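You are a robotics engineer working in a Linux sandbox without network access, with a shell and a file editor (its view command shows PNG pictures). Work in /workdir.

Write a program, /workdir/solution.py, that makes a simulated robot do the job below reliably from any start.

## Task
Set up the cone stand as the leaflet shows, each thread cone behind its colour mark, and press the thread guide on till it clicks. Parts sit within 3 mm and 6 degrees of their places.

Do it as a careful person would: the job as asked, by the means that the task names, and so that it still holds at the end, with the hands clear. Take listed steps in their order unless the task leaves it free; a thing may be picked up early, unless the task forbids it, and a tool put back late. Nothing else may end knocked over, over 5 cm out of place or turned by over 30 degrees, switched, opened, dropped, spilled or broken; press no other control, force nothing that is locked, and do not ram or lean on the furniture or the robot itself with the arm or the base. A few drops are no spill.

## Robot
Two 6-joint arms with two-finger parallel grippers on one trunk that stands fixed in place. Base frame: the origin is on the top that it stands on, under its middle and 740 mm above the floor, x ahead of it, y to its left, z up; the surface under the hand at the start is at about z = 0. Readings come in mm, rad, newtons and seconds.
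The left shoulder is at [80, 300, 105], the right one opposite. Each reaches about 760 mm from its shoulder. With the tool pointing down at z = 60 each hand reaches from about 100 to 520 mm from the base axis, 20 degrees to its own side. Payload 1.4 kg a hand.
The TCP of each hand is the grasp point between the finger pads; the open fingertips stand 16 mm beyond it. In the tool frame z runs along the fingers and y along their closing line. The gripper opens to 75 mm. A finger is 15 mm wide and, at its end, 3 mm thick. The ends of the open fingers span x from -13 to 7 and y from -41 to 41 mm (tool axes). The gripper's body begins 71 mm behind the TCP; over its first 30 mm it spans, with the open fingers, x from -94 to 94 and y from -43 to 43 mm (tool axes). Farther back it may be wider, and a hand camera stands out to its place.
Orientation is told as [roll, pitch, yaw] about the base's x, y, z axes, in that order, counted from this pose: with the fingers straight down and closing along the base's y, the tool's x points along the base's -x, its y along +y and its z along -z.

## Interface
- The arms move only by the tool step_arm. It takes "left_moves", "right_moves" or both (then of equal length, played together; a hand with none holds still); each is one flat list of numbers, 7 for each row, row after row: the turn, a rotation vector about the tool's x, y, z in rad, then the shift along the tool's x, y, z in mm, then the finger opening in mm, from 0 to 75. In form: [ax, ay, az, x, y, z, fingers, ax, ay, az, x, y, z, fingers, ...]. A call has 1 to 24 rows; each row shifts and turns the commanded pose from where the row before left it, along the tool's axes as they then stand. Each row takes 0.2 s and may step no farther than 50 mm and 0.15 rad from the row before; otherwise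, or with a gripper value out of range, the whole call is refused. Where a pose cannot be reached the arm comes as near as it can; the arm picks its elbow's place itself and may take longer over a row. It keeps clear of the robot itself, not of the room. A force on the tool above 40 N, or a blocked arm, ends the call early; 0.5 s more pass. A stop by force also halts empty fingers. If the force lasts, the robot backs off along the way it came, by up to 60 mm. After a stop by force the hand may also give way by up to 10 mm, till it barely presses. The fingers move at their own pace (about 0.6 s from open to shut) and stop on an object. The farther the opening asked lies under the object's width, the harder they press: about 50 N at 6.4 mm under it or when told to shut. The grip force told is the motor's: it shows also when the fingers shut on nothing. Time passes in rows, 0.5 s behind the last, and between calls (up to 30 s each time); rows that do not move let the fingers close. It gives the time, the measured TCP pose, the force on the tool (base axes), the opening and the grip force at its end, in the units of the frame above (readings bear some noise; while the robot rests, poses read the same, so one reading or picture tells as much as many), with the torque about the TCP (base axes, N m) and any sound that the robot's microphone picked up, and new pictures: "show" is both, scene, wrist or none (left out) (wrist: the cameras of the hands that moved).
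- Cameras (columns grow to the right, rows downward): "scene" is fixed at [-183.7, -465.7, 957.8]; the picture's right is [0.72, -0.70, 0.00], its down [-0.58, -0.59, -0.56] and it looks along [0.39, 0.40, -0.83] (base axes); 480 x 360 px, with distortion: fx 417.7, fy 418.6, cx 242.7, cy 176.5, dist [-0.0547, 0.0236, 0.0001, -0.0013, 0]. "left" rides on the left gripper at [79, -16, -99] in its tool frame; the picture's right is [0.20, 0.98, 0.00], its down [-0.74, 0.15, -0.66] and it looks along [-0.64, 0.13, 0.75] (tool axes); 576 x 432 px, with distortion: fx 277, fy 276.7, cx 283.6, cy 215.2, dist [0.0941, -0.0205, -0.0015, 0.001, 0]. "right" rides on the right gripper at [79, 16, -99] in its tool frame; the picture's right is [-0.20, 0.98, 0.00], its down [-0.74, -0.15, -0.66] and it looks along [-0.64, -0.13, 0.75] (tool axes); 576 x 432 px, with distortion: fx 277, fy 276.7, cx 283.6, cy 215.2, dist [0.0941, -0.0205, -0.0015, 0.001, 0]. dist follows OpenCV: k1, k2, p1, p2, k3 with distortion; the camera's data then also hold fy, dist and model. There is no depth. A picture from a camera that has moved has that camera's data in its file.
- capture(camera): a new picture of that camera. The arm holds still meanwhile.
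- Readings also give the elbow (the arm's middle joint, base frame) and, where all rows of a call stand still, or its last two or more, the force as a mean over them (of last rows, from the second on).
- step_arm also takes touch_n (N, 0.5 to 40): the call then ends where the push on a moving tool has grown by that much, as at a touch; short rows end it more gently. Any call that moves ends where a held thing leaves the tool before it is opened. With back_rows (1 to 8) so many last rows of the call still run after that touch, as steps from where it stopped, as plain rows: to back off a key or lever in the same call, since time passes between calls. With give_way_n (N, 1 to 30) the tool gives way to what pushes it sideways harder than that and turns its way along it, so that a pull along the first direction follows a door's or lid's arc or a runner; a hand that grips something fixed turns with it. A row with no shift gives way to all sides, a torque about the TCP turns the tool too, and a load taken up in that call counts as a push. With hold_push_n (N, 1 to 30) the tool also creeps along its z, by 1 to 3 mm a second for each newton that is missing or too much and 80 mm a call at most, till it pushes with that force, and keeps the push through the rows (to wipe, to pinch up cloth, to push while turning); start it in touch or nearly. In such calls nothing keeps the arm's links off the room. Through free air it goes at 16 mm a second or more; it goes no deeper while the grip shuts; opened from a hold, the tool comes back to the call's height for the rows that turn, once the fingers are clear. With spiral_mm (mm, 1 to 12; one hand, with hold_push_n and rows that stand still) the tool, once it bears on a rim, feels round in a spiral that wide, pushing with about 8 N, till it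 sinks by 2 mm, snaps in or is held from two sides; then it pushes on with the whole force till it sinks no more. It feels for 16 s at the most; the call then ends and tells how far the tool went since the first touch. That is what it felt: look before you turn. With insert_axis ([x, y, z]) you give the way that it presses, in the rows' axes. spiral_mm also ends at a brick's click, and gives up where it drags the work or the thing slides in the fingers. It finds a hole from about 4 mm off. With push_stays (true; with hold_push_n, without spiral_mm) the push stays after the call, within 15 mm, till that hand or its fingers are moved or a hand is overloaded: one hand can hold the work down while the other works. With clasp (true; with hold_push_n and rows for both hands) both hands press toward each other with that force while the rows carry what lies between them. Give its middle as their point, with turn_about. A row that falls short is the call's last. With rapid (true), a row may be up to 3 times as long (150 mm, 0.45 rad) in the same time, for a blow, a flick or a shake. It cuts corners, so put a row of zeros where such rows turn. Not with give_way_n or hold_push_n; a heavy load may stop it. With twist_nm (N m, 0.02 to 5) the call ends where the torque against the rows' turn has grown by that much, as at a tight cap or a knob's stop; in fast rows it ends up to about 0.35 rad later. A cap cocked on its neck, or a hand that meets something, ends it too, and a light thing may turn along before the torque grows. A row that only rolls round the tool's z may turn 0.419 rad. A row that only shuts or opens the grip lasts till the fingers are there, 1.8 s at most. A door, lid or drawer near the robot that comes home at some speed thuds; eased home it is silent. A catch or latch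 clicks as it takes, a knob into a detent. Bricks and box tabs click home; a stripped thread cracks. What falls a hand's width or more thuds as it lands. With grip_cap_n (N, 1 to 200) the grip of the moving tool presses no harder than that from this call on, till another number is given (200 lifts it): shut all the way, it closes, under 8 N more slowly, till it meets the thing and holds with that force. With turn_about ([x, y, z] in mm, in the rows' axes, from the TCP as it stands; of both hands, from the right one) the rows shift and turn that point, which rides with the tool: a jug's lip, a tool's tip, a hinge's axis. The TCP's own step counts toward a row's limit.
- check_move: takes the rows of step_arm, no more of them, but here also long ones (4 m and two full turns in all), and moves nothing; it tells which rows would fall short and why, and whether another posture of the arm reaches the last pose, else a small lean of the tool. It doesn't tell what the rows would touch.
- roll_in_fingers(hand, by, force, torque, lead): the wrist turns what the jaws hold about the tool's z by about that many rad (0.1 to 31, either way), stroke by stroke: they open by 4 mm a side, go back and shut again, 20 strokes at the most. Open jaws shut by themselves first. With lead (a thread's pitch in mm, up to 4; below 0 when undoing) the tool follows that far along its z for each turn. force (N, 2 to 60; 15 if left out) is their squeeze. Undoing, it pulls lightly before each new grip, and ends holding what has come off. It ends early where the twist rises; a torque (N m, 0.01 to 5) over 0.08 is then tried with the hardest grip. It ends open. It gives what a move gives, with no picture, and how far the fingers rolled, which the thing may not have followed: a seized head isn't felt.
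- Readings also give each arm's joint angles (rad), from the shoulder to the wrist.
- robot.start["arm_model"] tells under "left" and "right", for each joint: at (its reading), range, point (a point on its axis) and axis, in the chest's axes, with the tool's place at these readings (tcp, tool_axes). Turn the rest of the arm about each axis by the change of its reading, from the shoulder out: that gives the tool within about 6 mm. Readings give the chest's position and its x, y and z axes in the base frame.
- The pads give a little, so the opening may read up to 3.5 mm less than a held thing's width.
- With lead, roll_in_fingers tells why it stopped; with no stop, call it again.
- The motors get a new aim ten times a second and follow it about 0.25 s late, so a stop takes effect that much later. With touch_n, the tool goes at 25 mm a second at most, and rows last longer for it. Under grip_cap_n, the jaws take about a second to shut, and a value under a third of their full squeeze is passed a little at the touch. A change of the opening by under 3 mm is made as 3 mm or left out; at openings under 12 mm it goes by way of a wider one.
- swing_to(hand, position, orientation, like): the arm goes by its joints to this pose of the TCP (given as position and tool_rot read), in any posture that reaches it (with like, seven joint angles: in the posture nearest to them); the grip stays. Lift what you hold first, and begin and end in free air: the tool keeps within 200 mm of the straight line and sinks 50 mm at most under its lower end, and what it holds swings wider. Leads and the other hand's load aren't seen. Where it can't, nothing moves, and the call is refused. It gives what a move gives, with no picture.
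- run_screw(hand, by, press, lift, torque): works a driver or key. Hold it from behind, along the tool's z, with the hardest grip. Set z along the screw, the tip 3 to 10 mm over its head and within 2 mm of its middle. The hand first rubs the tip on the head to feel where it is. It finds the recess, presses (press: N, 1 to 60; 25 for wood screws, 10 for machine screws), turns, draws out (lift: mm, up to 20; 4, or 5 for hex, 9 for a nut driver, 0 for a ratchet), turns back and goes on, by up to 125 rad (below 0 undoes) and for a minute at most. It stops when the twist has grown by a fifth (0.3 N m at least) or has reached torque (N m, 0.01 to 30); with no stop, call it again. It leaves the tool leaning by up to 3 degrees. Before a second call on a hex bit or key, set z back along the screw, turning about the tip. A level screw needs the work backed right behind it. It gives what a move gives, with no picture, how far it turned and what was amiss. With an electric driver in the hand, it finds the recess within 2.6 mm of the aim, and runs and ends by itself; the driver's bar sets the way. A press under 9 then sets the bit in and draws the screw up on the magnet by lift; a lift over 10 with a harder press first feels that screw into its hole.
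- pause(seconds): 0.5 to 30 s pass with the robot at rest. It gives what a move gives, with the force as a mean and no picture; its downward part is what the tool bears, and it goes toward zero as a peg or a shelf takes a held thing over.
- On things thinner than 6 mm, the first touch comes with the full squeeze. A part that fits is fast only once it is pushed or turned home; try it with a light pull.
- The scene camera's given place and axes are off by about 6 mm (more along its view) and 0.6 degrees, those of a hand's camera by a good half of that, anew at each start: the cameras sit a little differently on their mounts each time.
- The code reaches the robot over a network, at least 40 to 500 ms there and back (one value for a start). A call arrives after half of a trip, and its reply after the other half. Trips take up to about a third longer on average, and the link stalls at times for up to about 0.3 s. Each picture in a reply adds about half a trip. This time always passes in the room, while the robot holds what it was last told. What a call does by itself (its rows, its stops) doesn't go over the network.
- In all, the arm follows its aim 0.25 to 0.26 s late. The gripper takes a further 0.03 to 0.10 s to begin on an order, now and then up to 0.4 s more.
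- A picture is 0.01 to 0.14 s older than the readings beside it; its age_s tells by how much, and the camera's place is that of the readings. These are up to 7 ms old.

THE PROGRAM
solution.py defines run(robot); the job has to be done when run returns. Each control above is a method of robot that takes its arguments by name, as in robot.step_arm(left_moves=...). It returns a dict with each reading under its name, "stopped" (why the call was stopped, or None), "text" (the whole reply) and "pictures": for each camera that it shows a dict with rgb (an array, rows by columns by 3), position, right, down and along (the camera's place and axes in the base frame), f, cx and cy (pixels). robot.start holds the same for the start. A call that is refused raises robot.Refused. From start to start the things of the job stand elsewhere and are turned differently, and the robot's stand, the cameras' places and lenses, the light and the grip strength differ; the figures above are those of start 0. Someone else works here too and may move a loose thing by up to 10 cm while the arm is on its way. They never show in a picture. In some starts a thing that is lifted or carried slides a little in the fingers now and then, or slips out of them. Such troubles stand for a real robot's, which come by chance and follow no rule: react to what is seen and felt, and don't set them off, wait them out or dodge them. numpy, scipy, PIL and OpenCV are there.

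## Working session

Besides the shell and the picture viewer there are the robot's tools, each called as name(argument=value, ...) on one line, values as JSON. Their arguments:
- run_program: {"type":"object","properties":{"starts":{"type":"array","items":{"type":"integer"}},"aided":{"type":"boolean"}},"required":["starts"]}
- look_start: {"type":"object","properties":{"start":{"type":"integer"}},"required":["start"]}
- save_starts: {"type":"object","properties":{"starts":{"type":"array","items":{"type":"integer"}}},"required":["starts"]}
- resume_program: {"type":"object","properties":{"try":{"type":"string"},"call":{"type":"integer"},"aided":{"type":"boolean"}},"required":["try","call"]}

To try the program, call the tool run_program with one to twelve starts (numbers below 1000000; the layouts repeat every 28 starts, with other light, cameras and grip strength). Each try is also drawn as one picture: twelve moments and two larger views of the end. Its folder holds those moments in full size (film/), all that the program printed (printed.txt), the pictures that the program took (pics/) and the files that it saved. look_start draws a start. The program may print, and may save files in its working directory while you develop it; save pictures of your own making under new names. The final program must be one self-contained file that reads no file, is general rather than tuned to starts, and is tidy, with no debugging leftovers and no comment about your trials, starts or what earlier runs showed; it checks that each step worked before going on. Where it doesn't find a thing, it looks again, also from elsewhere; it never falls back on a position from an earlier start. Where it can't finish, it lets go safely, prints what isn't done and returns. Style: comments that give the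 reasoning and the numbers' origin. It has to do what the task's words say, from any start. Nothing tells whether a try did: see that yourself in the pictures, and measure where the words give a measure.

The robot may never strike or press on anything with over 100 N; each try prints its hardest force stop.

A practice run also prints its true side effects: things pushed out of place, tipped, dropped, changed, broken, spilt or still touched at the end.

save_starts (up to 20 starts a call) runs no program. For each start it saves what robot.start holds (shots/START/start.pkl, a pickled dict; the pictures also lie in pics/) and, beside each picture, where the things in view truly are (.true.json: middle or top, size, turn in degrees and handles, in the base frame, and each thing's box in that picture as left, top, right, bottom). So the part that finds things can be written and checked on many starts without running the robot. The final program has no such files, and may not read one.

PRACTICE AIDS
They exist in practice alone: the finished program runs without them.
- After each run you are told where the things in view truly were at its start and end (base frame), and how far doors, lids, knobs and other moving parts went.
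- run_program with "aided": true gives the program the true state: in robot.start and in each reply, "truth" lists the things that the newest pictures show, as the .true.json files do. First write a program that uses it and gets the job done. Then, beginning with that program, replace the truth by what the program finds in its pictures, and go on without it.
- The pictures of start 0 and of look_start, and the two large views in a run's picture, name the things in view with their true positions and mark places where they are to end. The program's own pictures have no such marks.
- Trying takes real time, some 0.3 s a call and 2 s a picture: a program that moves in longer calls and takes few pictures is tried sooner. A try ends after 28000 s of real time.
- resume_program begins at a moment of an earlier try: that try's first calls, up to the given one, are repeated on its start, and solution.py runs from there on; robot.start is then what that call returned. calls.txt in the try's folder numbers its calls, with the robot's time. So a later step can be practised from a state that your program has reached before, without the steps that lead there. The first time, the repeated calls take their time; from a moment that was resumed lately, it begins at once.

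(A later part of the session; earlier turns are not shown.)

```bash
cd /workdir; ls; wc -l src/*; cat src/a_geometry.py
```

```text
__pycache__
build.py
cal0.py
cal1.pkl
cal1.py
cal2.pkl
cal2.py
cal3.py
cal4.py
cal5.py
cal6.py
dev.py
devcfg.json
devhooks.py
devtail.py
geo.py
hand0.py
hand1.py
kin.py
lib.py
mont.py
old
parts0.py
parts1.py
pics
plantest.py
replay.py
runs
shots
solution.py
src
start0
tab.py
v
  162 src/a_geometry.py
  213 src/b_arm.py
  241 src/c_vision.py
  207 src/d_things.py
  200 src/e_plans.py
  212 src/f_seeing.py
   23 src/g_job.py
 1258 total
"""Sets up the cone stand in the leaflet's order: felt pads, cone holders, thread cones, mast, thread guide.

The joint readings are degrees off, so the arms first calibrate themselves on what their cameras see. Things are
located by fitting their outlines to the hand cameras' pictures. Every move is planned against convex shapes of all
known things; a part that no single grip can bring to its place goes by way of the table. Before a part goes on, it
and the stand are measured in the same pictures, which cancels what is left of the arm's error.

Units are mm, rad and N. Sizes of things and of the hand were measured in pictures unless a comment says otherwise.
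"""
from itertools import islice, permutations

import cv2
import numpy as np
from scipy.linalg import block_diag
from scipy.optimize import least_squares
from scipy.spatial import ConvexHull
from scipy.spatial.transform import Rotation

DEG = np.pi / 180
X, Y, UP = np.eye(3)


class Trouble(Exception):
    """A step did not work out as expected."""


# ---------------------------------------------------------------- poses (4 x 4; leading axes broadcast)

def turn(vector):
    vector = np.asarray(vector, float)
    return Rotation.from_rotvec(vector.reshape(-1, 3)).as_matrix().reshape(vector.shape + (3,))


def pose(place=(0, 0, 0), matrix=np.eye(3)):
    place = np.asarray(place, float)
    result = np.zeros(np.broadcast_shapes(place.shape[:-1], matrix.shape[:-2]) + (4, 4))
    result[..., :3, :3], result[..., :3, 3], result[..., 3, 3] = matrix, place, 1
    return result


def about(axis, angle, place=(0, 0, 0)):
    return pose(place, turn(np.multiply.outer(angle, axis)))


def inverse(p):
    back = np.swapaxes(p[..., :3, :3], -1, -2)
    return pose(-(back @ p[..., :3, 3:])[..., 0], back)


def apply(p, points):
    points = np.asarray(points, float)
    if points.ndim == 1:
        return p[..., :3, :3] @ points + p[..., :3, 3]
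    return points @ np.swapaxes(p[..., :3, :3], -1, -2) + p[..., None, :3, 3]


def shifted(p, by):
    return pose(p[..., :3, 3] + by, p[..., :3, :3])


def nudged(p, step):
    """The pose moved by step = (turn, shift), both along its own axes."""
    return p @ pose(step[..., 3:], turn(step[..., :3]))


def step_between(a, b):
    """The step with nudged(a, step) == b."""
    d = inverse(a) @ b
    vector = Rotation.from_matrix(d[..., :3, :3].reshape(-1, 3, 3)).as_rotvec()
    return np.concatenate([vector.reshape(d.shape[:-2] + (3,)), d[..., :3, 3]], -1)


def between(a, b, count):
    """`count` poses on the straight way from a to b, the last being b."""
    return nudged(a, np.outer(np.arange(1, count + 1) / count, step_between(a, b)))


def where(p):
    return p[..., :3, 3]


def yaw_of(p):
    return np.arctan2(p[..., 1, 0], p[..., 0, 0])


def lean_of(p):
    return np.arccos(np.clip(p[..., 2, 2], -1, 1))


def norm(v):
    return np.sqrt((v * v).sum(-1))


def unit(v):
    return v / np.maximum(norm(v), 1e-9)[..., None]


def spread(degrees, mm):
    """Covariance of a step, from the standard deviations of its turn and shift."""
    return np.diag(np.r_[np.ones(3) * degrees * DEG, np.ones(3) * mm] ** 2)


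def carried(offset):
    """Turns a step of a pose p into the same motion as a step of p @ offset."""
    back = offset[:3, :3].T
    return np.block([[back, np.zeros((3, 3))], [back @ np.cross(np.eye(3), offset[:3, 3]).T, back]])


def circle(count):
    return np.arange(count) * 2 * np.pi / count


def grid(*axes):
    return np.stack(np.meshgrid(*axes, indexing="ij"), -1).reshape(-1, len(axes)).astype(float)


# ---------------------------------------------------------------- convex solids (as sets of corner points)

def block(width, depth, *heights):
    return grid((-width / 2, width / 2), (-depth / 2, depth / 2), heights)


def lathe(*profile, count=32):
    """Rings about z; the profile lists (radius, height)."""
    a = circle(count)
    return np.vstack([np.c_[r * np.cos(a), r * np.sin(a), np.full(count, z)] for r, z in profile])


def rounded(width, depth, radius, *heights):
    ring = apply(about(UP, np.pi / 32), lathe(*[(radius, z) for z in heights]))
    ring[:, :2] += np.sign(ring[:, :2]) * (width / 2 - radius, depth / 2 - radius)
    return ring


def along_x(points):
    return points[:, [2, 0, 1]]


# The widest gap between two convex solids along any direction is a lower bound of their distance. These directions
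# (the six axes first) are some 10 degrees apart, which gives away a few mm at most.
COMPASS = np.vstack([np.eye(3), -np.eye(3)] + [lathe((np.cos(e), np.sin(e)), count=int(48 * np.cos(e)))
                                               for e in np.arange(-80, 81, 10) * DEG]).astype(np.float32)
FAR = 45.0     # gaps wider than this are all alike


class Obstacles:
    def __init__(self, solids):
        self.extent = np.array([(s @ COMPASS.T).max(0) for s in solids], np.float32)

    def gap(self, bodies):
        """The least gap to any of the bodies, for each of their poses; a body is [pose, corner, xyz]."""
        least = np.full(len(bodies[0]), FAR, np.float32)
        for body in bodies:
            body = body.astype(np.float32)
            rough = (np.c_[body.min(1), -body.max(1)][:, None] - self.extent[:, :6]).max(2)
            n, m = np.nonzero(rough < least[:, None])
            rows, index = np.unique(n, return_inverse=True)
            near = np.full((len(rows), len(COMPASS)), np.inf, np.float32)
            for corner in body[rows].swapaxes(0, 1):
                np.minimum(near, corner @ COMPASS.T, out=near)
            np.minimum.at(least, n, (near[index] - self.extent[m]).max(1))
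        return least
```

```bash
cd /workdir; cat src/b_arm.py
```

```text
# ---------------------------------------------------------------- the arms

DOWNWARD = pose(matrix=np.diag([-1.0, 1.0, -1.0]))    # the tool pose from which roll, pitch and yaw are counted
JOINTS = [0, 1, 3, 4, 5, 6]                           # the third of the seven readings is a fixed joint
WIDE_OPEN = 75.0


def aimed(yaw, tilt):
    """A tool with a level closing line, its fingers tilted from straight down toward the heading `yaw`."""
    return about(UP, yaw) @ about(Y, -tilt) @ DOWNWARD


def finger_solids(opening):
    """Tip and root of each wedge-shaped finger, in tool axes."""
    waist = [(7.1, 7.45, -11.1), (7.1, 0, -11.1), (-28.5, 0.7, -11.1)]
    tip = np.array([(7, 0, 16), (7, 2.73, 16), (-5.1, 0, 16), (-5.1, 2.73, 16)] + waist)
    root = np.array(waist + [(7.3, 26.8, -58), (7.3, 0, -58), (-72.7, 4.7, -58)])
    return [(s + Y * opening / 2) * (1, side, 1) for side in (1, -1) for s in (tip, root)]


class Chain:
    """An arm's kinematics in closed form: a turntable, three parallel pitch joints and two crossing wrist joints.

    Points in the arm's upright plane are complex numbers (radius - i height), so a pitch is a multiplication.
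    """

    def __init__(self, model, chest):
        points = apply(chest, np.array(model["point"])[JOINTS])
        axes = unit(np.array(model["axis"])[JOINTS]) @ chest[:3, :3].T
        tool = chest @ pose(model["tcp"], Rotation.from_matrix(np.transpose(model["tool_axes"])).as_matrix())
        wrist = points[5] + axes[5] * ((points[4] - points[5]) @ axes[5])
        self.foot = points[0] * (1, 1, 0)
        ahead, nose = np.cross(axes[1], UP), np.cross(tool[:3, 2], axes[1])
        sense = np.sign((axes * [UP, axes[1], axes[1], axes[1], -nose, tool[:3, 2]]).sum(1))    # the arms are mirrored
        flat = (np.vstack([points[1:4], wrist]) - self.foot) @ (ahead - 1j * UP)
        self.shoulder, self.upper, self.fore = flat[0], abs(flat[1] - flat[0]), abs(flat[2] - flat[1])
        self.hand = (flat[3] - flat[2]) / (unit(nose) @ (ahead - 1j * UP))
        self.wrist = apply(inverse(tool), wrist)
        self.limits = np.sort(sense * (np.array(model["range"]).T - model["at"])[:, JOINTS], 0) + self.angles(tool)
        self.limits[0, 2] = 0.3    # a straighter elbow adds no reach worth having and can't be steered finely

    def frames(self, q):
        """Poses of the upper arm, forearm, wrist motor and tool."""
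        frame = about(UP, q[..., 0], self.foot)
        frames = []
        for k, link in enumerate((self.shoulder, self.upper, self.fore)):
            frame = frame @ about(Y, q[..., k + 1], (link.real, 0, -link.imag))
            frames.append(frame)
        frame = frame @ about(-X, q[..., 4], (self.hand.real, 0, -self.hand.imag)) @ about(-UP, q[..., 5])
        return frames + [frame @ DOWNWARD @ pose(-self.wrist)]

    def tool(self, q):
        return self.frames(q)[3]

    def angles(self, tool):
        """Joint angles with the elbow up; out of reach, the elbow comes out straight, which is past its limit."""
        w = apply(tool, self.wrist) - self.foot
        heading = np.arctan2(w[..., 1], w[..., 0])
        m = about(UP, -heading) @ tool @ DOWNWARD
        pitch = np.arctan2(m[..., 0, 2], m[..., 2, 2])
        span = norm(w[..., :2]) - 1j * w[..., 2] - self.shoulder - self.hand * np.exp(1j * pitch)
        elbow = np.arccos(np.clip((abs(span) ** 2 - self.upper ** 2 - self.fore ** 2)
                                  / (2 * self.upper * self.fore), -1, 1))
        shoulder = np.angle(span) - np.angle(self.upper + self.fore * np.exp(1j * elbow))
        return np.stack([heading, shoulder, elbow, pitch - shoulder - elbow, np.arcsin(np.clip(m[..., 1, 2], -1, 1)),
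                         -np.arctan2(m[..., 1, 0], m[..., 1, 1])], -1)


# The palm with its racks, the wrist behind it and the camera with its stalk; all but the racks are grown by 4 mm.
def palm_solids(sign):
    camera = grid((62, 100), (-20 - 16 * sign, 20 - 16 * sign), (-124, -81))
    stalk = np.vstack([camera[camera[:, 2] < -100], grid((-30,), (-12, 12), (-150, -118))])
    return [grid((-99, 10), (-52, 52), (-58, -90)), lathe((36, -90), (36, -200), count=8) - 44 * X, camera, stalk]


LINKS = [grid((115, 295), (-40, 40), (-35, 35)), grid((-35, 280), (-35, 35), (-35, 55)),
         np.vstack([grid((-35, 60), (-38, 38), (35,)), grid((-35, 104), (-38, 38), (-45, -110))])]
HAND_MASS = np.array([-40.0, 0, -100])     # about the middle of the gripper's body

# What an arm's readings may be off by (standard deviations): joint zeros, sag of four joints for 300 mm of lever,
# the arm's footing, and the camera's mount once that is measured against the fingers.
ERROR_SIZES = np.r_[[3 * DEG] * 6, [0.5 * DEG] * 4, [0.3 * DEG] * 3, [2.0] * 3, [0.2 * DEG] * 3, [0.6] * 3]
ROW_MM, ROW_RAD = 35.0, 0.12               # well inside the longest row allowed


class Arm:
    """One arm. All poses that go in and out are true poses, as far as `errors` tells them from the readings."""

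    def __init__(self, robot, side):
        start = robot.start
        self.robot, self.side, self.sign = robot, side, 1 if side == "left" else -1
        self.chain = Chain(start["arm_model"][side], pose(start["chest position"], np.transpose(start["chest axes"])))
        self.palm = palm_solids(self.sign)
        self.errors = np.zeros(len(ERROR_SIZES))
        self.opening = WIDE_OPEN
        self.load, self.grasp = None, None      # the thing held, and its pose in tool axes
        self.note(start)
        self.mount = self.given_mount = inverse(self.reading) @ camera_of(start["pictures"][side])
        self.mount_support = 0.5                # a fit of the fingers must be better than this to count

    def note(self, reply):
        angles = reply[self.side + "_tool_rot"]
        self.reading = pose(reply[self.side + "_position"], Rotation.from_euler("xyz", angles).as_matrix()) @ DOWNWARD
        self.width, self.reply = reply[self.side + "_opening"], reply
        return reply

    def slack(self, q, errors):
        """True minus read joint angles."""
        frames = self.chain.frames(q)
        mass = apply(frames[3], HAND_MASS)
        pivots = [(where(f), f[..., :3, 1]) for f in frames[:3]]
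        pivots.append((apply(frames[3], self.chain.wrist), frames[2][..., :3, 0]))
        levers = np.stack([np.cross(mass - point, axis)[..., 2] for point, axis in pivots], -1)
        result = np.zeros_like(q) + errors[:6]
        result[..., 1:5] += errors[6:10] * levers / 300
        return result

    def footing(self, errors):
        return nudged(pose(self.chain.foot), errors[10:16]) @ pose(-self.chain.foot)

    def true_angles(self, reading, errors):
        q = self.chain.angles(reading)
        return q + self.slack(q, errors)

    def true_camera(self, reading, errors):
        return self.footing(errors) @ self.chain.tool(self.true_angles(reading, errors)) @ nudged(self.mount, errors[16:])

    @property
    def q(self):
        return self.true_angles(self.reading, self.errors)

    @property
    def tool(self):
        return self.tool_at(self.q)

    @property
    def camera(self):
        return self.true_camera(self.reading, self.errors)

    def tool_at(self, q):
        return self.footing(self.errors) @ self.chain.tool(q)

    def angles_for(self, tool):
        return self.chain.angles(inverse(self.footing(self.errors)) @ tool)

    def room(self, q):
        """How far the joints stay from their limits, both as they are and as they are read."""
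        low, high = self.chain.limits + np.sort([np.zeros(6), self.errors[:6]], 0)[::-1]
        return np.minimum(q - low, high - q).min(-1)

    def strain(self, tool):
        """A cost for the posture at these tool poses; infinite where they are out of reach."""
        q = self.angles_for(tool)
        room = self.room(q)
        outside = norm((apply(tool, self.chain.wrist) - self.chain.foot)[..., :2]) > 65     # off the turntable's axis
        cost = np.maximum(0, 1 - room / 0.2) ** 2 + 0.2 * q[..., 4] ** 2 + 0.05 * q[..., 5] ** 2
        return np.where((room > 0.025) & outside, cost, np.inf)

    def bodies(self, q, opening=None, loaded=True):
        """The solids of the fingers, hand, links and load, at these joint angles."""
        frames = [self.footing(self.errors) @ f for f in self.chain.frames(q)]
        hand = finger_solids(self.width if opening is None else opening) + self.palm
        if loaded and self.load:
            hand = hand + [apply(self.grasp, s) for s in self.load.kind.solids]
        return [apply(frames[3], s) for s in hand] + [apply(f, s) for f, s in zip(frames, LINKS)]

    def follow(self, path, still=0, **options):
        """Goes through these joint angles.

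        The rows are steps from the present reading. So whatever the soft joints lag behind their command is kept,
        and each move makes up for what the one before fell short.
        """
        read = path - self.slack(path - self.errors[:6], self.errors)
        poses = np.concatenate([self.reading[None], self.chain.tool(read)])
        steps = []
        for a, b in zip(poses, poses[1:]):
            step = step_between(a, b)
            part = np.concatenate([a[None], between(a, b, int(max(norm(step[:3]) / ROW_RAD, norm(step[3:]) / ROW_MM)) + 1)])
            steps += list(step_between(part[:-1], part[1:]))
        return self.play(steps + [np.zeros(6)] * still, **options)

    def play(self, steps, **options):
        for first in range(0, len(steps), 24):
            rows = [float(v) for step in steps[first:first + 24] for v in (*step, self.opening)]
            reply = self.note(self.robot.step_arm(**{self.side + "_moves": rows}, **options))
            if reply["stopped"]:
                break
        return reply

    def slide(self, goal, pace=12.0, **options):
        """Goes straight to a tool pose, `pace` mm a row."""
        step = step_between(self.tool, goal)
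        count = int((norm(step[3:]) + 150 * norm(step[:3])) / pace) + 1
        return self.follow(self.angles_for(between(self.tool, goal, count)), **options)

    def settle(self, goal, within=0.5, tries=5):
        """Corrects until the tool is at the goal: a joint sticks till its command is a millimetre or two ahead."""
        for _ in range(tries):
            miss = step_between(self.tool, goal)
            if norm(miss[3:]) < within and norm(miss[:3]) < 0.8 * DEG * within:
                break
            self.slide(goal)

    def fingers(self, opening, **options):
        self.opening = float(min(opening, WIDE_OPEN))
        return self.play([np.zeros(6)] * 3, **options)


def camera_of(picture):
    axes = np.transpose([picture["right"], picture["down"], picture["along"]])
    return pose(picture["position"], Rotation.from_matrix(axes).as_matrix())
```

```bash
cd /workdir; cat src/c_vision.py
```

```text
# ---------------------------------------------------------------- pictures and outline fitting

FAINTEST = 0.02            # contrast of the faintest edge that counts; grain and wood figure stay under it
EITHER = (0, 0, 0)         # the tone of bare metal, which may be lighter or darker than what is behind it

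# Colours are told by three sums of log R, G, B: brightness, blue over red, green over both. Counted from those of
# the table's wood in the same picture, they don't depend on exposure or cast, and the last two not on shade either.
HUE_AXES = np.array([[1 / 3, -1, -0.5], [1 / 3, 0, 1], [1 / 3, 1, -0.5]], np.float32)
WOOD_HUE = (-0.52, 0.06)
LOOKS = {"dark": ((-0.65, 0.46, -0.06), (1.1, 0.3, 0.15)),       # middle and spread
         "pale": ((0.4, 0.37, -0.03), (0.8, 0.22, 0.15)),
         "metal": ((0.0, 0.36, -0.04), (1.5, 0.27, 0.15)),
         "timber": ((0.7, 0.05, 0.01), (0.8, 0.25, 0.15)),
         "yellow": ((-0.37, -1.24, 0.56), (1.5, 0.6, 0.35)),
         "green": ((-0.55, 0.62, 0.53), (1.5, 0.45, 0.3)),
         "red": ((-0.8, -0.77, -0.65), (1.5, 0.5, 0.4)),
         "blue": ((-0.58, 1.35, -0.15), (1.5, 0.55, 0.3))}


def ahead_of_lens(c, near=8.0):
    """A convex solid in camera coordinates, cut off just in front of the lens."""
    front = c[:, 2] > near
    if front.all() or not front.any():
        return c[front]
    a, b = c[front][:, None], c[~front][None]
    cut = a + (b - a) * ((a[..., 2] - near) / (a[..., 2] - b[..., 2] + 1e-9))[..., None]
    return np.vstack([c[front], cut.reshape(-1, 3)])


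def silhouette(c, step):
    """Points on the outline of a convex solid, `step` rad apart, and the outline's direction there."""
    c = ahead_of_lens(c)
    if len(c) < 3:
        return np.zeros((0, 3)), np.zeros((0, 3))
    hull = cv2.convexHull((1000 * c[:, :2] / c[:, 2:]).astype(np.float32), returnPoints=False).ravel()
    a, b = c[hull], c[np.roll(hull, -1)]
    ends = np.r_[0, np.cumsum(norm(unit(a) - unit(b)) + 1e-9)]
    count = max(10, int(ends[-1] / step))
    at = (np.arange(count) + 0.5) * ends[-1] / count
    k = np.searchsorted(ends, at) - 1
    t = (at - ends[k]) / (ends[k + 1] - ends[k])
    t = t * norm(a)[k] / (t * norm(a)[k] + (1 - t) * norm(b)[k])
    return a[k] + (b - a)[k] * t[:, None], unit(b - a)[k]


class View:
    """A picture, the camera pose believed for it, and the part of it that the robot itself does not cover."""

    def __init__(self, picture, camera):
        self.camera = camera
        self.rgb = cv2.GaussianBlur(np.asarray(picture["rgb"], np.float32), (0, 0), 0.6)
        self.size = np.array(self.rgb.shape[1::-1])
        self.focal = np.array([picture["f"], picture.get("fy", picture["f"])], float)
        self.centre = np.array([picture["cx"], picture["cy"]], float)
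        self.dist = np.array(picture.get("dist", np.zeros(5)), float)
        self.free = np.zeros(self.rgb.shape[:2], np.uint8)
        self.free[4:-4, 4:-4] = 1

    def pixels(self, c):
        n = c[..., :2] / np.maximum(c[..., 2:], 1.0)
        x, y = n[..., 0], n[..., 1]
        k1, k2, p1, p2, k3 = self.dist
        r = np.minimum(x * x + y * y, 2.0)     # the polynomial holds only as far as the picture's corners
        radial = 1 + r * (k1 + r * (k2 + r * k3))
        bent = np.stack([x * radial + 2 * p1 * x * y + p2 * (r + 2 * x * x),
                         y * radial + 2 * p2 * x * y + p1 * (r + 2 * y * y)], -1)
        return bent * self.focal + self.centre

    def local(self, points):
        return apply(inverse(self.camera), points)

    def lookup(self, image, c):
        """An image's values at points in camera coordinates; those at its corner for points behind the lens."""
        p = (np.clip(self.pixels(c), 0, self.size - 1) * (c[..., 2:] > 9)).round().astype(int)
        return image[p[..., 1], p[..., 0]]

    def colours(self, pixels):
        p = pixels.astype(np.float32)
        return cv2.remap(self.rgb, p[..., 0], p[..., 1], cv2.INTER_LINEAR, borderMode=cv2.BORDER_REPLICATE)

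    def likeness(self, look):
        """An image of how much each pixel has a look (see LOOKS): +1 fully, -1 not at all, 0 where the robot is."""
        hues = cv2.GaussianBlur(np.log(self.rgb + 8) @ HUE_AXES, (0, 0), 1.0)
        sample = hues[::3, ::3][self.free[::3, ::3] > 0]
        wood = sample[(np.abs(sample[:, 1:] - WOOD_HUE) < (0.25, 0.12)).all(1)]
        reference = np.median(wood, 0) if len(wood) > 200 else np.r_[np.median(sample[:, 0]), WOOD_HUE]
        return np.clip(3 * (1 - norm((hues - reference - look[0]) / look[1])), -1, 1) * self.free

    def blot(self, image, solids, margin):
        """Clears the image where these solids show, and `margin` pixels round them."""
        for solid in solids:
            rim = silhouette(self.local(solid), 0.03)[0]
            if len(rim):
                polygon = np.clip(self.pixels(rim), -3000, 3000).round().astype(np.int32)
                cv2.fillPoly(image, [polygon], 0)
                cv2.polylines(image, [polygon], True, 0, 2 * margin)
        return image


class Outline:
    """The outline of a convex solid or face. `tone` weighs R, G, B so that the inside is the higher."""

    def __init__(self, points, tone, weight=1.0, keep=None, facing=None):
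        self.points, self.tone, self.weight = points, np.array(tone, float), weight
        self.keep = keep          # picks, from points and the eye in the thing's axes, those on real edges
        self.facing = facing      # a face shows only from the side of this normal


def hidden(points, eye, screens):
    """Which points are behind a screen, or before one that looks the same. A screen is (faces, pose, alike)."""
    result = np.zeros(len(points), bool)
    for faces, place, alike in screens:
        normals = faces[:, :3] @ place[:3, :3].T
        outside = normals @ (eye - where(place)) + faces[:, 3]
        rate = (points - eye) @ normals.T
        t = -outside / np.where(np.abs(rate) < 1e-9, 1e-9, rate)
        leave = np.minimum(np.where(rate >= 0, t, np.inf).min(1), np.inf if alike else 1 - 4 / norm(points - eye))
        result |= np.where(rate < 0, t, 0).max(1) < leave
    return result


class Edges:
    """Points on a thing's outlines, as one view should show them."""

    def __init__(self, view, outlines, place, screens=()):
        to_camera = inverse(view.camera) @ place
        back = inverse(to_camera)
        eye, rows = where(back), [np.zeros((0, 10))]
        for line in outlines:
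            if line.facing is None or unit(eye - line.points.mean(0)) @ line.facing > 0.15:
                c, along = silhouette(apply(to_camera, line.points), 5 / view.focal[0])
                keep = line.keep(apply(back, c), eye) if line.keep and len(c) else np.ones(len(c), bool)
                rows.append(np.c_[c, along, np.tile([*line.tone, line.weight], (len(c), 1))][keep])
        rows = np.vstack(rows)
        rows = rows[view.lookup(view.free, rows[:, :3]) > 0]
        rows = rows[~hidden(apply(view.camera, rows[:, :3]), where(view.camera), screens)]
        c = rows[:, :3]
        self.view, self.tone, self.weight, self.pixels = view, rows[:, 6:9], rows[:, 9], view.pixels(c)
        self.tangent = unit(view.pixels(c + 0.1 * rows[:, 3:6]) - self.pixels)
        self.outward = self.tangent[:, ::-1] * (1, -1)
        per_mm = np.stack([((view.pixels(c + 0.05 * axis) - self.pixels) * self.outward).sum(1) / 0.05
                           for axis in to_camera[:3, :3].T], 1)
        self.slopes = np.c_[np.cross(apply(back, c), per_mm), per_mm]    # outward pixels per unit of a step

    def measure(self, reach):
        """How far out each edge truly lies (pixels), and whether one was found within reach."""
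        if not len(self.pixels):
            return np.zeros(0), np.zeros(0, bool)
        s = np.arange(-reach - 2, reach + 3.0)
        across = self.pixels[:, None] + s[None, :, None] * self.outward[:, None]
        colours = sum(self.view.colours(across + k * self.tangent[:, None]) for k in (-1.2, 0, 1.2)) / 3
        change, level = colours[:, :-2] - colours[:, 2:], colours[:, :-2] + colours[:, 2:] + 30
        signed = self.tone.any(1)[:, None]
        fall = np.where(signed, np.einsum("nsc,nc->ns", change, self.tone), np.abs(change).sum(2))
        contrast = (fall / np.einsum("nsc,nc->ns", level, np.where(signed, np.abs(self.tone), 1)))[:, 1:-1]
        peak = (fall[:, 1:-1] >= fall[:, :-2]) & (fall[:, 1:-1] > fall[:, 2:]) & (contrast > FAINTEST)
        merit = peak * np.sqrt(np.clip(contrast, 0, 0.2)) * np.exp(-0.5 * (s[2:-2] / reach) ** 2)
        k, n = merit.argmax(1) + 1, np.arange(len(fall))
        before, at, after = fall[n, k - 1], fall[n, k], fall[n, k + 1]
        fraction = 0.5 * (before - after) / np.minimum(before - 2 * at + after, -1e-6)
        return s[k + 1] + np.clip(fraction, -0.5, 0.5), merit.max(1) > 0


class Thing:
    """A kind of thing at a pose that is known to within the covariance `doubt`."""

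    def __init__(self, kind, place, doubt=None):
        self.kind, self.place, self.doubt = kind, place, doubt
        self.seated = False
        self.support, self.count = 0.0, 0     # share and number of its outline points that a fit found in place

    def solids(self):
        return [apply(self.place, s) for s in self.kind.solids]


VIEW_DOUBT = spread(0.3, 2.0)      # how far two calibrated views may disagree about a thing


def fit(views, things, others=(), reaches=(9, 6, 3, 2), starts=None):
    """Refines some things' poses on their edges and returns them as new things, in the first view's frame.

    Each further view may be a little off as a whole. What it then tells is how the things lie to each other.
    """
    count, pivot = len(things), things[0].place
    guesses = [t.place for t in things] + [pivot] * len(views[1:])
    doubts = [t.doubt for t in things] + [VIEW_DOUBT] * len(views[1:])
    prior, poses = np.linalg.inv(block_diag(*doubts)), np.array(guesses)
    if starts is not None:
        poses[:count] = starts
    for reach in reaches:
        slopes, columns = [], []
        for v, view in enumerate(views):
            shift = poses[count + v - 1] @ inverse(pivot) if v else np.eye(4)
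            scene = [(t.kind, shift @ p) for t, p in [*zip(things, poses), *((t, t.place) for t in others)]]
            for k, (kind, place) in enumerate(scene[:count]):
                edges = Edges(view, kind.outlines, place, kind.screens(view, place, scene[:k] + scene[k + 1:]))
                slope = np.zeros((len(edges.weight), len(poses), 6))
                slope[:, k] = edges.slopes
                if v:
                    slope[:, count + v - 1] = edges.slopes @ carried(inverse(pivot) @ poses[k])
                slopes.append(slope.reshape(-1, 6 * len(poses)))
                columns.append((*edges.measure(reach), edges.weight, np.full(len(slope), k)))
        slope, (offset, seen, weight, owner) = np.vstack(slopes), map(np.concatenate, zip(*columns))
        step, drift = np.zeros(6 * len(poses)), step_between(np.array(guesses), poses).ravel()
        for scale in reach * np.array([1.0, 0.5, 0.3, 0.22, 0.22]):
            trust = seen * weight / (1 + ((offset - slope @ step) / scale) ** 2) ** 2
            trust = trust / (0.5 + 0.15 * reach) ** 2     # neighbouring points err together
            information = (slope.T * trust) @ slope + prior
            step = np.linalg.solve(information, (slope.T * trust) @ offset - prior @ drift)
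        poses = nudged(poses, step.reshape(-1, 6))
    met, doubt = seen & (np.abs(offset - slope @ step) < 0.9), np.linalg.inv(information)
    results = [Thing(t.kind, poses[k], doubt[6 * k:6 * k + 6, 6 * k:6 * k + 6]) for k, t in enumerate(things)]
    for k, result in enumerate(results):
        result.count = int((met & (owner == k)).sum())
        result.support = weight[met & (owner == k)].sum() / max(weight[owner == k].sum(), 1e-9)
    return results


def sweep(views, images, kind, stances, spots, pitch):
    """Rough poses, best first, at which the images (+1 like the kind, -1 unlike, 0 unknown) show its shape."""
    scores = np.zeros((len(stances), len(spots)))
    cells = np.unique((spots / (8 * pitch)).round(), axis=0, return_inverse=True)[1].ravel()
    for cell in range(cells.max(initial=-1) + 1):      # the outline hardly changes within a cell
        near = cells == cell
        middle = spots[near].mean(0)
        for view, image in zip(views, images):
            shifts = ((spots[near] - middle) @ view.camera[:3, :3])[:, None]
            for k, to_camera in enumerate(inverse(view.camera) @ shifted(stances, middle)):
                for core in kind.cores:
                    rim, along = silhouette(apply(to_camera, core), 2.5 * pitch / norm(where(to_camera)))
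                    out = 0.8 * pitch * unit(np.cross(along, rim))
                    if len(rim):
                        scores[k, near] += (view.lookup(image, rim - out + shifts)
                                            - view.lookup(image, rim + out + shifts)).mean(1)
    while scores.size and scores.max() > 0:
        k, n = np.unravel_index(scores.argmax(), scores.shape)
        yield shifted(stances[k], spots[n])
        similar = norm(step_between(stances[k], stances)[:, :3]) < 50 * DEG
        scores[np.ix_(similar, norm(spots - spots[n]) < 3 * pitch)] = 0
```

```bash
cd /workdir; cat src/d_things.py
```

```text
# ---------------------------------------------------------------- the things (origin: middle of the underside)

DARK = (-1, -1, -1)
HERE = np.eye(4)


class Kind:
    """What all things of one kind share.

    `solids` are kept clear of; `cores` have the kind's `look` and serve to find it; `outlines` serve to measure it.
    `stances` are the ways in which it may rest on a level surface; `turns` map it onto itself.
    """

    def __init__(self, name, look, solids, outlines, cores=None, flat=0, stances=(HERE,), turns=1, pitch=4.0):
        self.name, self.look, self.solids, self.outlines = name, look, solids, outlines
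        self.cores = solids[:1] if cores is None else cores
        self.stances, self.turns, self.pitch = np.array(stances), about(UP, circle(turns)), pitch
        self.round = turns > 4
        self.level, self.plainness, self.enough, self.least = 0.0, 0.1, 0.55, 25
        self.flat = flat              # so many of the solids are flat supports: they hide nothing
        self.faces = [np.unique(ConvexHull(s).equations.round(3), axis=0) for s in solids[flat:]]
        corners = np.vstack(self.cores)
        self.middle = (corners.min(0) + corners.max(0)) / 2
        self.radius = norm(np.vstack(solids) - self.middle).max()

    def screens(self, view, place, others):
        """What may hide this thing's outlines: its own solids (shrunk by 1 mm) and others near the line of sight."""
        result = [(faces + (0, 0, 0, 1.0), place, False) for faces in self.faces]
        sight = apply(place, self.middle) - where(view.camera)
        for kind, other in others:
            to = apply(other, kind.middle) - where(view.camera)
            if norm(unit(to) - unit(sight)) < 1.2 * (kind.radius / norm(to) + self.radius / norm(sight)):
                result += [(faces - (0, 0, 0, 1.5), other, kind.look == self.look == "dark") for faces in kind.faces]
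        return result

    def doubt(self, guess):
        if self.flat or self.pitch > 10:
            return spread((0.2, 0.2, 4), (8, 8, 0.7))
        return spread(10, 6)

    def poses(self):
        """All stances in all the headings that look different, 15 degrees apart (5 for the big things)."""
        yaws = circle(24 if self.pitch < 6 else 72)
        return np.concatenate([[s] if self.round and s[2, 2] > 0.9 else about(UP, yaws) @ s for s in self.stances])


class Grip:
    """A way to hold a part: the tool's pose in the part's axes, and the part's width between the fingers."""

    def __init__(self, spot, tool, touch, width, cost=0.0):
        self.contact = np.array(touch, float)              # where the fingers touch, in tool axes
        self.tool = pose(spot) @ tool @ pose(-self.contact)
        self.width, self.cost = width, cost


class Part(Kind):
    """A kind of thing that the robot handles.

    `depth`: how far it slides onto its seat. `squeeze`: the grip force. `play`: how much wider the fingers open.
    """

    def __init__(self, *args, grips, depth, squeeze, play, **options):
        super().__init__(*args, **options)
        self.depth, self.squeeze, self.play = depth, squeeze, play
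        tools = np.array([g.tool for g in grips])
        gaps = Obstacles(self.solids).gap([apply(tools, s) for s in palm_solids(1) + palm_solids(-1)])
        self.grips = [g for g, gap in zip(grips, gaps) if gap > 3]


def lying(angle, height, length):
    """The stance of a round part on its side."""
    return about(Y, angle * DEG, (0, 0, height)) @ pose((0, 0, -length / 2))


def tilt_cost(tilt):
    """Up to 30 degrees the camera looks well down on the part; beyond that its view gets too flat."""
    return (max(0, tilt - 25) / 14) ** 2 + (max(0, 10 - tilt) / 25) ** 2


def slanted(height, touch, width, tilts, yaw=0.0, cost=0.0):
    return [Grip(height * UP, aimed(yaw, t * DEG), touch, width, cost + tilt_cost(t)) for t in tilts]


def pad():
    """The fingertips' lowest corner stays 1 mm over the pad's underside, and 2.5 mm to the side of its middle."""
    grips = [Grip((-2.5, 0, 1), aimed(0, t * DEG), (7, 0, 16), 59, tilt_cost(t)) for t in (5, 12, 18, 24, 30, 36)]
    return Part("felt pad", "dark", [lathe((29.5, 0), (29.5, 8), count=24)],
                [Outline(lathe((29.55, 1), (29.55, 7)), DARK)], turns=24, grips=grips, depth=74, squeeze=12, play=10)


def holder():
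    """Its eight fins make a ragged outline, which therefore counts less than its round foot and bore."""
    tone, fins = (-1, 0, 0.3), ((18, 0), (17, 3), (14.5, 36), (12.3, 42))
    outlines = [Outline(lathe((18, 0), (18, 2.5)), tone, keep=lambda p, eye: p[:, 2] < 0.5),
                Outline(lathe(*fins), tone, 0.4, keep=lambda p, eye: p[:, 2] > 4),
                Outline(lathe((3.27, 42.7)), DARK, facing=UP)]
    return Part("cone holder", "dark", [lathe((18, 0), (14.5, 36), (12.3, 42), count=16)], outlines, turns=24,
                stances=(HERE, lying(95, 16, 42)), depth=66, squeeze=15, play=16,
                grips=slanted(22, (1, 0, 9), 32, (-60, -45, -30, 0, 10, 18, 25, 32, 40, 48, 60, 75, 90)))


THREADS = {"yellow": (0.5, 0.5, -1), "green": (-1, 1, 0), "red": (1, -1, 0), "blue": (-1, 0, 1)}    # their tones


def cone(colour):
    thread = ((27, 7.5), (20.8, 89.2), (19.6, 95))
    outlines = [Outline(lathe(*thread), THREADS[colour], keep=lambda p, eye: p[:, 2] < 92),
                Outline(lathe((9.8, 106)), DARK, facing=UP),
                Outline(lathe((14.15, 95), (12.1, 106)), (0, 0, 1), keep=lambda p, eye: p[:, 2] > 96)]
    solids = [lathe((27, 0), *thread, count=16), lathe((14.15, 95), (12.1, 106), count=12)]
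    grips = slanted(74, (1, 0, 8), 44, (-45, -30, 0, 10, 18, 25, 32, 40, 48)) + slanted(55, (1, 0, 8), 47, (-60, -45, 45, 60, 90))
    return Part(colour + " thread cone", colour, solids, outlines, cores=[lathe(*thread, count=16)], turns=24,
                stances=(HERE, lying(94.3, 23.5, 106)), pitch=5.5, grips=grips, depth=66, squeeze=25, play=14)


def mast():
    bar = block(14, 8, 0, 196)
    sides = [Outline(bar[bar @ n > 0], EITHER, 0.5, facing=n) for n in (X, -X, Y, -Y)]
    grips = [g for height, cost in ((183, 0), (165, 0.1), (135, 0.5)) for yaw, width in ((0, 8), (np.pi / 2, 14))
             for g in slanted(height, (0, 0, 6), width, (10, 20, 30, 40, 50, 60, 75, 90), yaw, cost)]
    for grip in grips:      # the other hand's camera guides the mast, so a flat view of it does less harm
        grip.cost *= 0.2
    part = Part("mast", "metal", [bar], sides, turns=2, pitch=3.0, grips=grips, depth=28, squeeze=40, play=18,
                stances=(HERE, about(X, np.pi / 2, (0, 98, 4))))
    part.turns = np.concatenate([part.turns, about(X, np.pi, 196 * UP) @ part.turns])    # both ends are alike
    return part


def guide():
    """It is held by its rod, beside the hub: so the hand may lean any way, as it must to reach the mast's top."""
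    hub, height = block(23.5, 19.45, 0, 26.5), 23.5
    rods = [along_x(lathe((2, a), (2, b), count=8)) + height * UP for a, b in ((-140, -70), (-70, -12), (12, 70), (70, 140))]
    eyelets = [block(14, 14, 17, 22) + u * X for u in SPINDLES]
    rod = along_x(lathe((2, -140), (2, 140), count=12)) + height * UP
    outlines = [Outline(hub, (-1, 0, 0.3)), Outline(rod, (-0.5, 0, 1), 0.5, keep=lambda p, eye: np.abs(p[:, 0]) > 16)]
    grips = [Grip((25, 0, height), about(X, lean * DEG) @ aimed(0, tilt * DEG), (1, 0, 10), 4,
                  max(0, abs(lean) - 45) / 30 + tilt / 100)
             for lean in (-90, -75, -60, -48, -36, -24, -12, 0, 12, 24, 36, 48, 60, 75, 90) for tilt in (0, 16, 30)]
    return Part("thread guide", "dark", [hub] + rods + eyelets, outlines, turns=2, pitch=3.0, grips=grips, depth=20,
                squeeze=50, play=12, stances=(HERE, about(X, np.pi / 2, (0, 13, 10))))


SPINDLES = (-132, -54, 54, 132)       # along the base's x; the colour marks lie on their -y side
PLATE_TOP, SOCKET_TOP, SPINDLE_TOP = 10.0, 37.6, 84.0


def marks():
    return [block(31.8, 10.85, PLATE_TOP) + (u, -38.4, 0) for u in SPINDLES]


def base(colours=None):
    """Each mark shows best in the channel that its colour lacks; until the colours are read, all channels count."""
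    plate, socket = rounded(343.4, 95.6, 16.4, 0.6, 9.3), block(23.55, 19.5, PLATE_TOP, SOCKET_TOP)
    spindles = [lathe((3, PLATE_TOP), (3, 80.9), (1.3, 84.6), count=12) + u * X for u in SPINDLES]
    lacks = {"yellow": (0, 0, -1), "green": (-1, 0, 0), "red": (0, -1, 0), "blue": (-1, 0, 0)}
    outlines = [Outline(plate, (-0.4, 0, 1), 0.7, keep=lambda p, eye: p[:, 2] > 8.5),
                Outline(rounded(343.7, 95.25, 16.4, 1.1, 9.6), (-0.7, 0, 1), 0.2, keep=lambda p, eye: p[:, 2] < 3),
                Outline(socket, DARK), Outline(block(14.2, 8.2, SOCKET_TOP), DARK, facing=UP)]
    outlines += [Outline(m, lacks[colours[k]] if colours else DARK) for k, m in enumerate(marks())]
    outlines += [Outline(s, (0, 0, -1), 0.3) for s in spindles]
    return Kind("base", "pale", [block(344, 96, 0, PLATE_TOP), socket] + spindles, outlines, [plate], 1, pitch=8.0)


BOARD_TOP = 8.0


def board(name, width, depth, pegs, turns):
    """A wooden tray. The edges of its top are the ones to see: on the far side as outline, on the near side as ridge."""
    slab = block(width, depth, 0, BOARD_TOP)
    outlines = [Outline(block(width, depth, BOARD_TOP + 0.3), (0, 1, 0))]
    return Kind(name, "timber", [slab] + pegs, outlines, flat=1, turns=turns, pitch=7.0)


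# The pad tray has a 3 x 3 grid of places, 76 mm apart: four pads on pedestals, four bare pegs, the mast's socket.
PAD_PLACES = np.array([(-76, -76, 15), (0, -76, 15), (76, -76, 15), (-76, 0, 15)], float)
BARE_PEGS = np.array([(0, 0, 0), (76, 0, 0), (-76, 76, 0), (0, 76, 0)], float)
MAST_PLACE = np.array([76, 76, BOARD_TOP])


def tray():
    pegs = [lathe((2.7, BOARD_TOP), (2.7, 25), count=8) + (x, y, 0) for x, y, _ in (*PAD_PLACES, *BARE_PEGS)]
    return board("pad tray", 224, 224, pegs + [block(24, 20, 0, 26) + MAST_PLACE], 1)


def full_tray():
    """The tray with its pads on: their pattern is easy to find, and it tells which way round the tray lies."""
    pads = [PAD.outlines[0].points + p for p in PAD_PLACES]
    solids = TRAY.solids[:1] + [PAD.solids[0] + p for p in PAD_PLACES] + [MAST.solids[0] + MAST_PLACE]
    return Kind("pad tray", "dark", solids, TRAY.outlines + [Outline(p, DARK) for p in pads], pads, 1, pitch=8.0)


def leaflet():
    """An A3 sheet that leans back by 27 degrees; the origin is the middle of its lower edge."""
    sheet = np.array([(x, y, z) for x, z in ((0, 0), (134, 265)) for y in (-210, 210)], float)
    lower = np.minimum(sheet, (50.6, 999, 100))
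    return Kind("leaflet", "pale", [np.vstack([sheet, sheet[:2] + 193 * X])],
                [Outline(sheet, (-0.5, 0, 1), keep=lambda p, eye: p[:, 2] < 60)], [lower], pitch=12.0)


PAD, HOLDER, MAST, GUIDE = pad(), holder(), mast(), guide()
CONES = {colour: cone(colour) for colour in THREADS}
TRAY = tray()
FULL_TRAY, LEAFLET = full_tray(), leaflet()
CONE_TRAY = board("cone tray", 190, 190, [], 4)
REST = board("guide rest", 90, 56, [block(14, 8, BOARD_TOP, 27)], 2)
```

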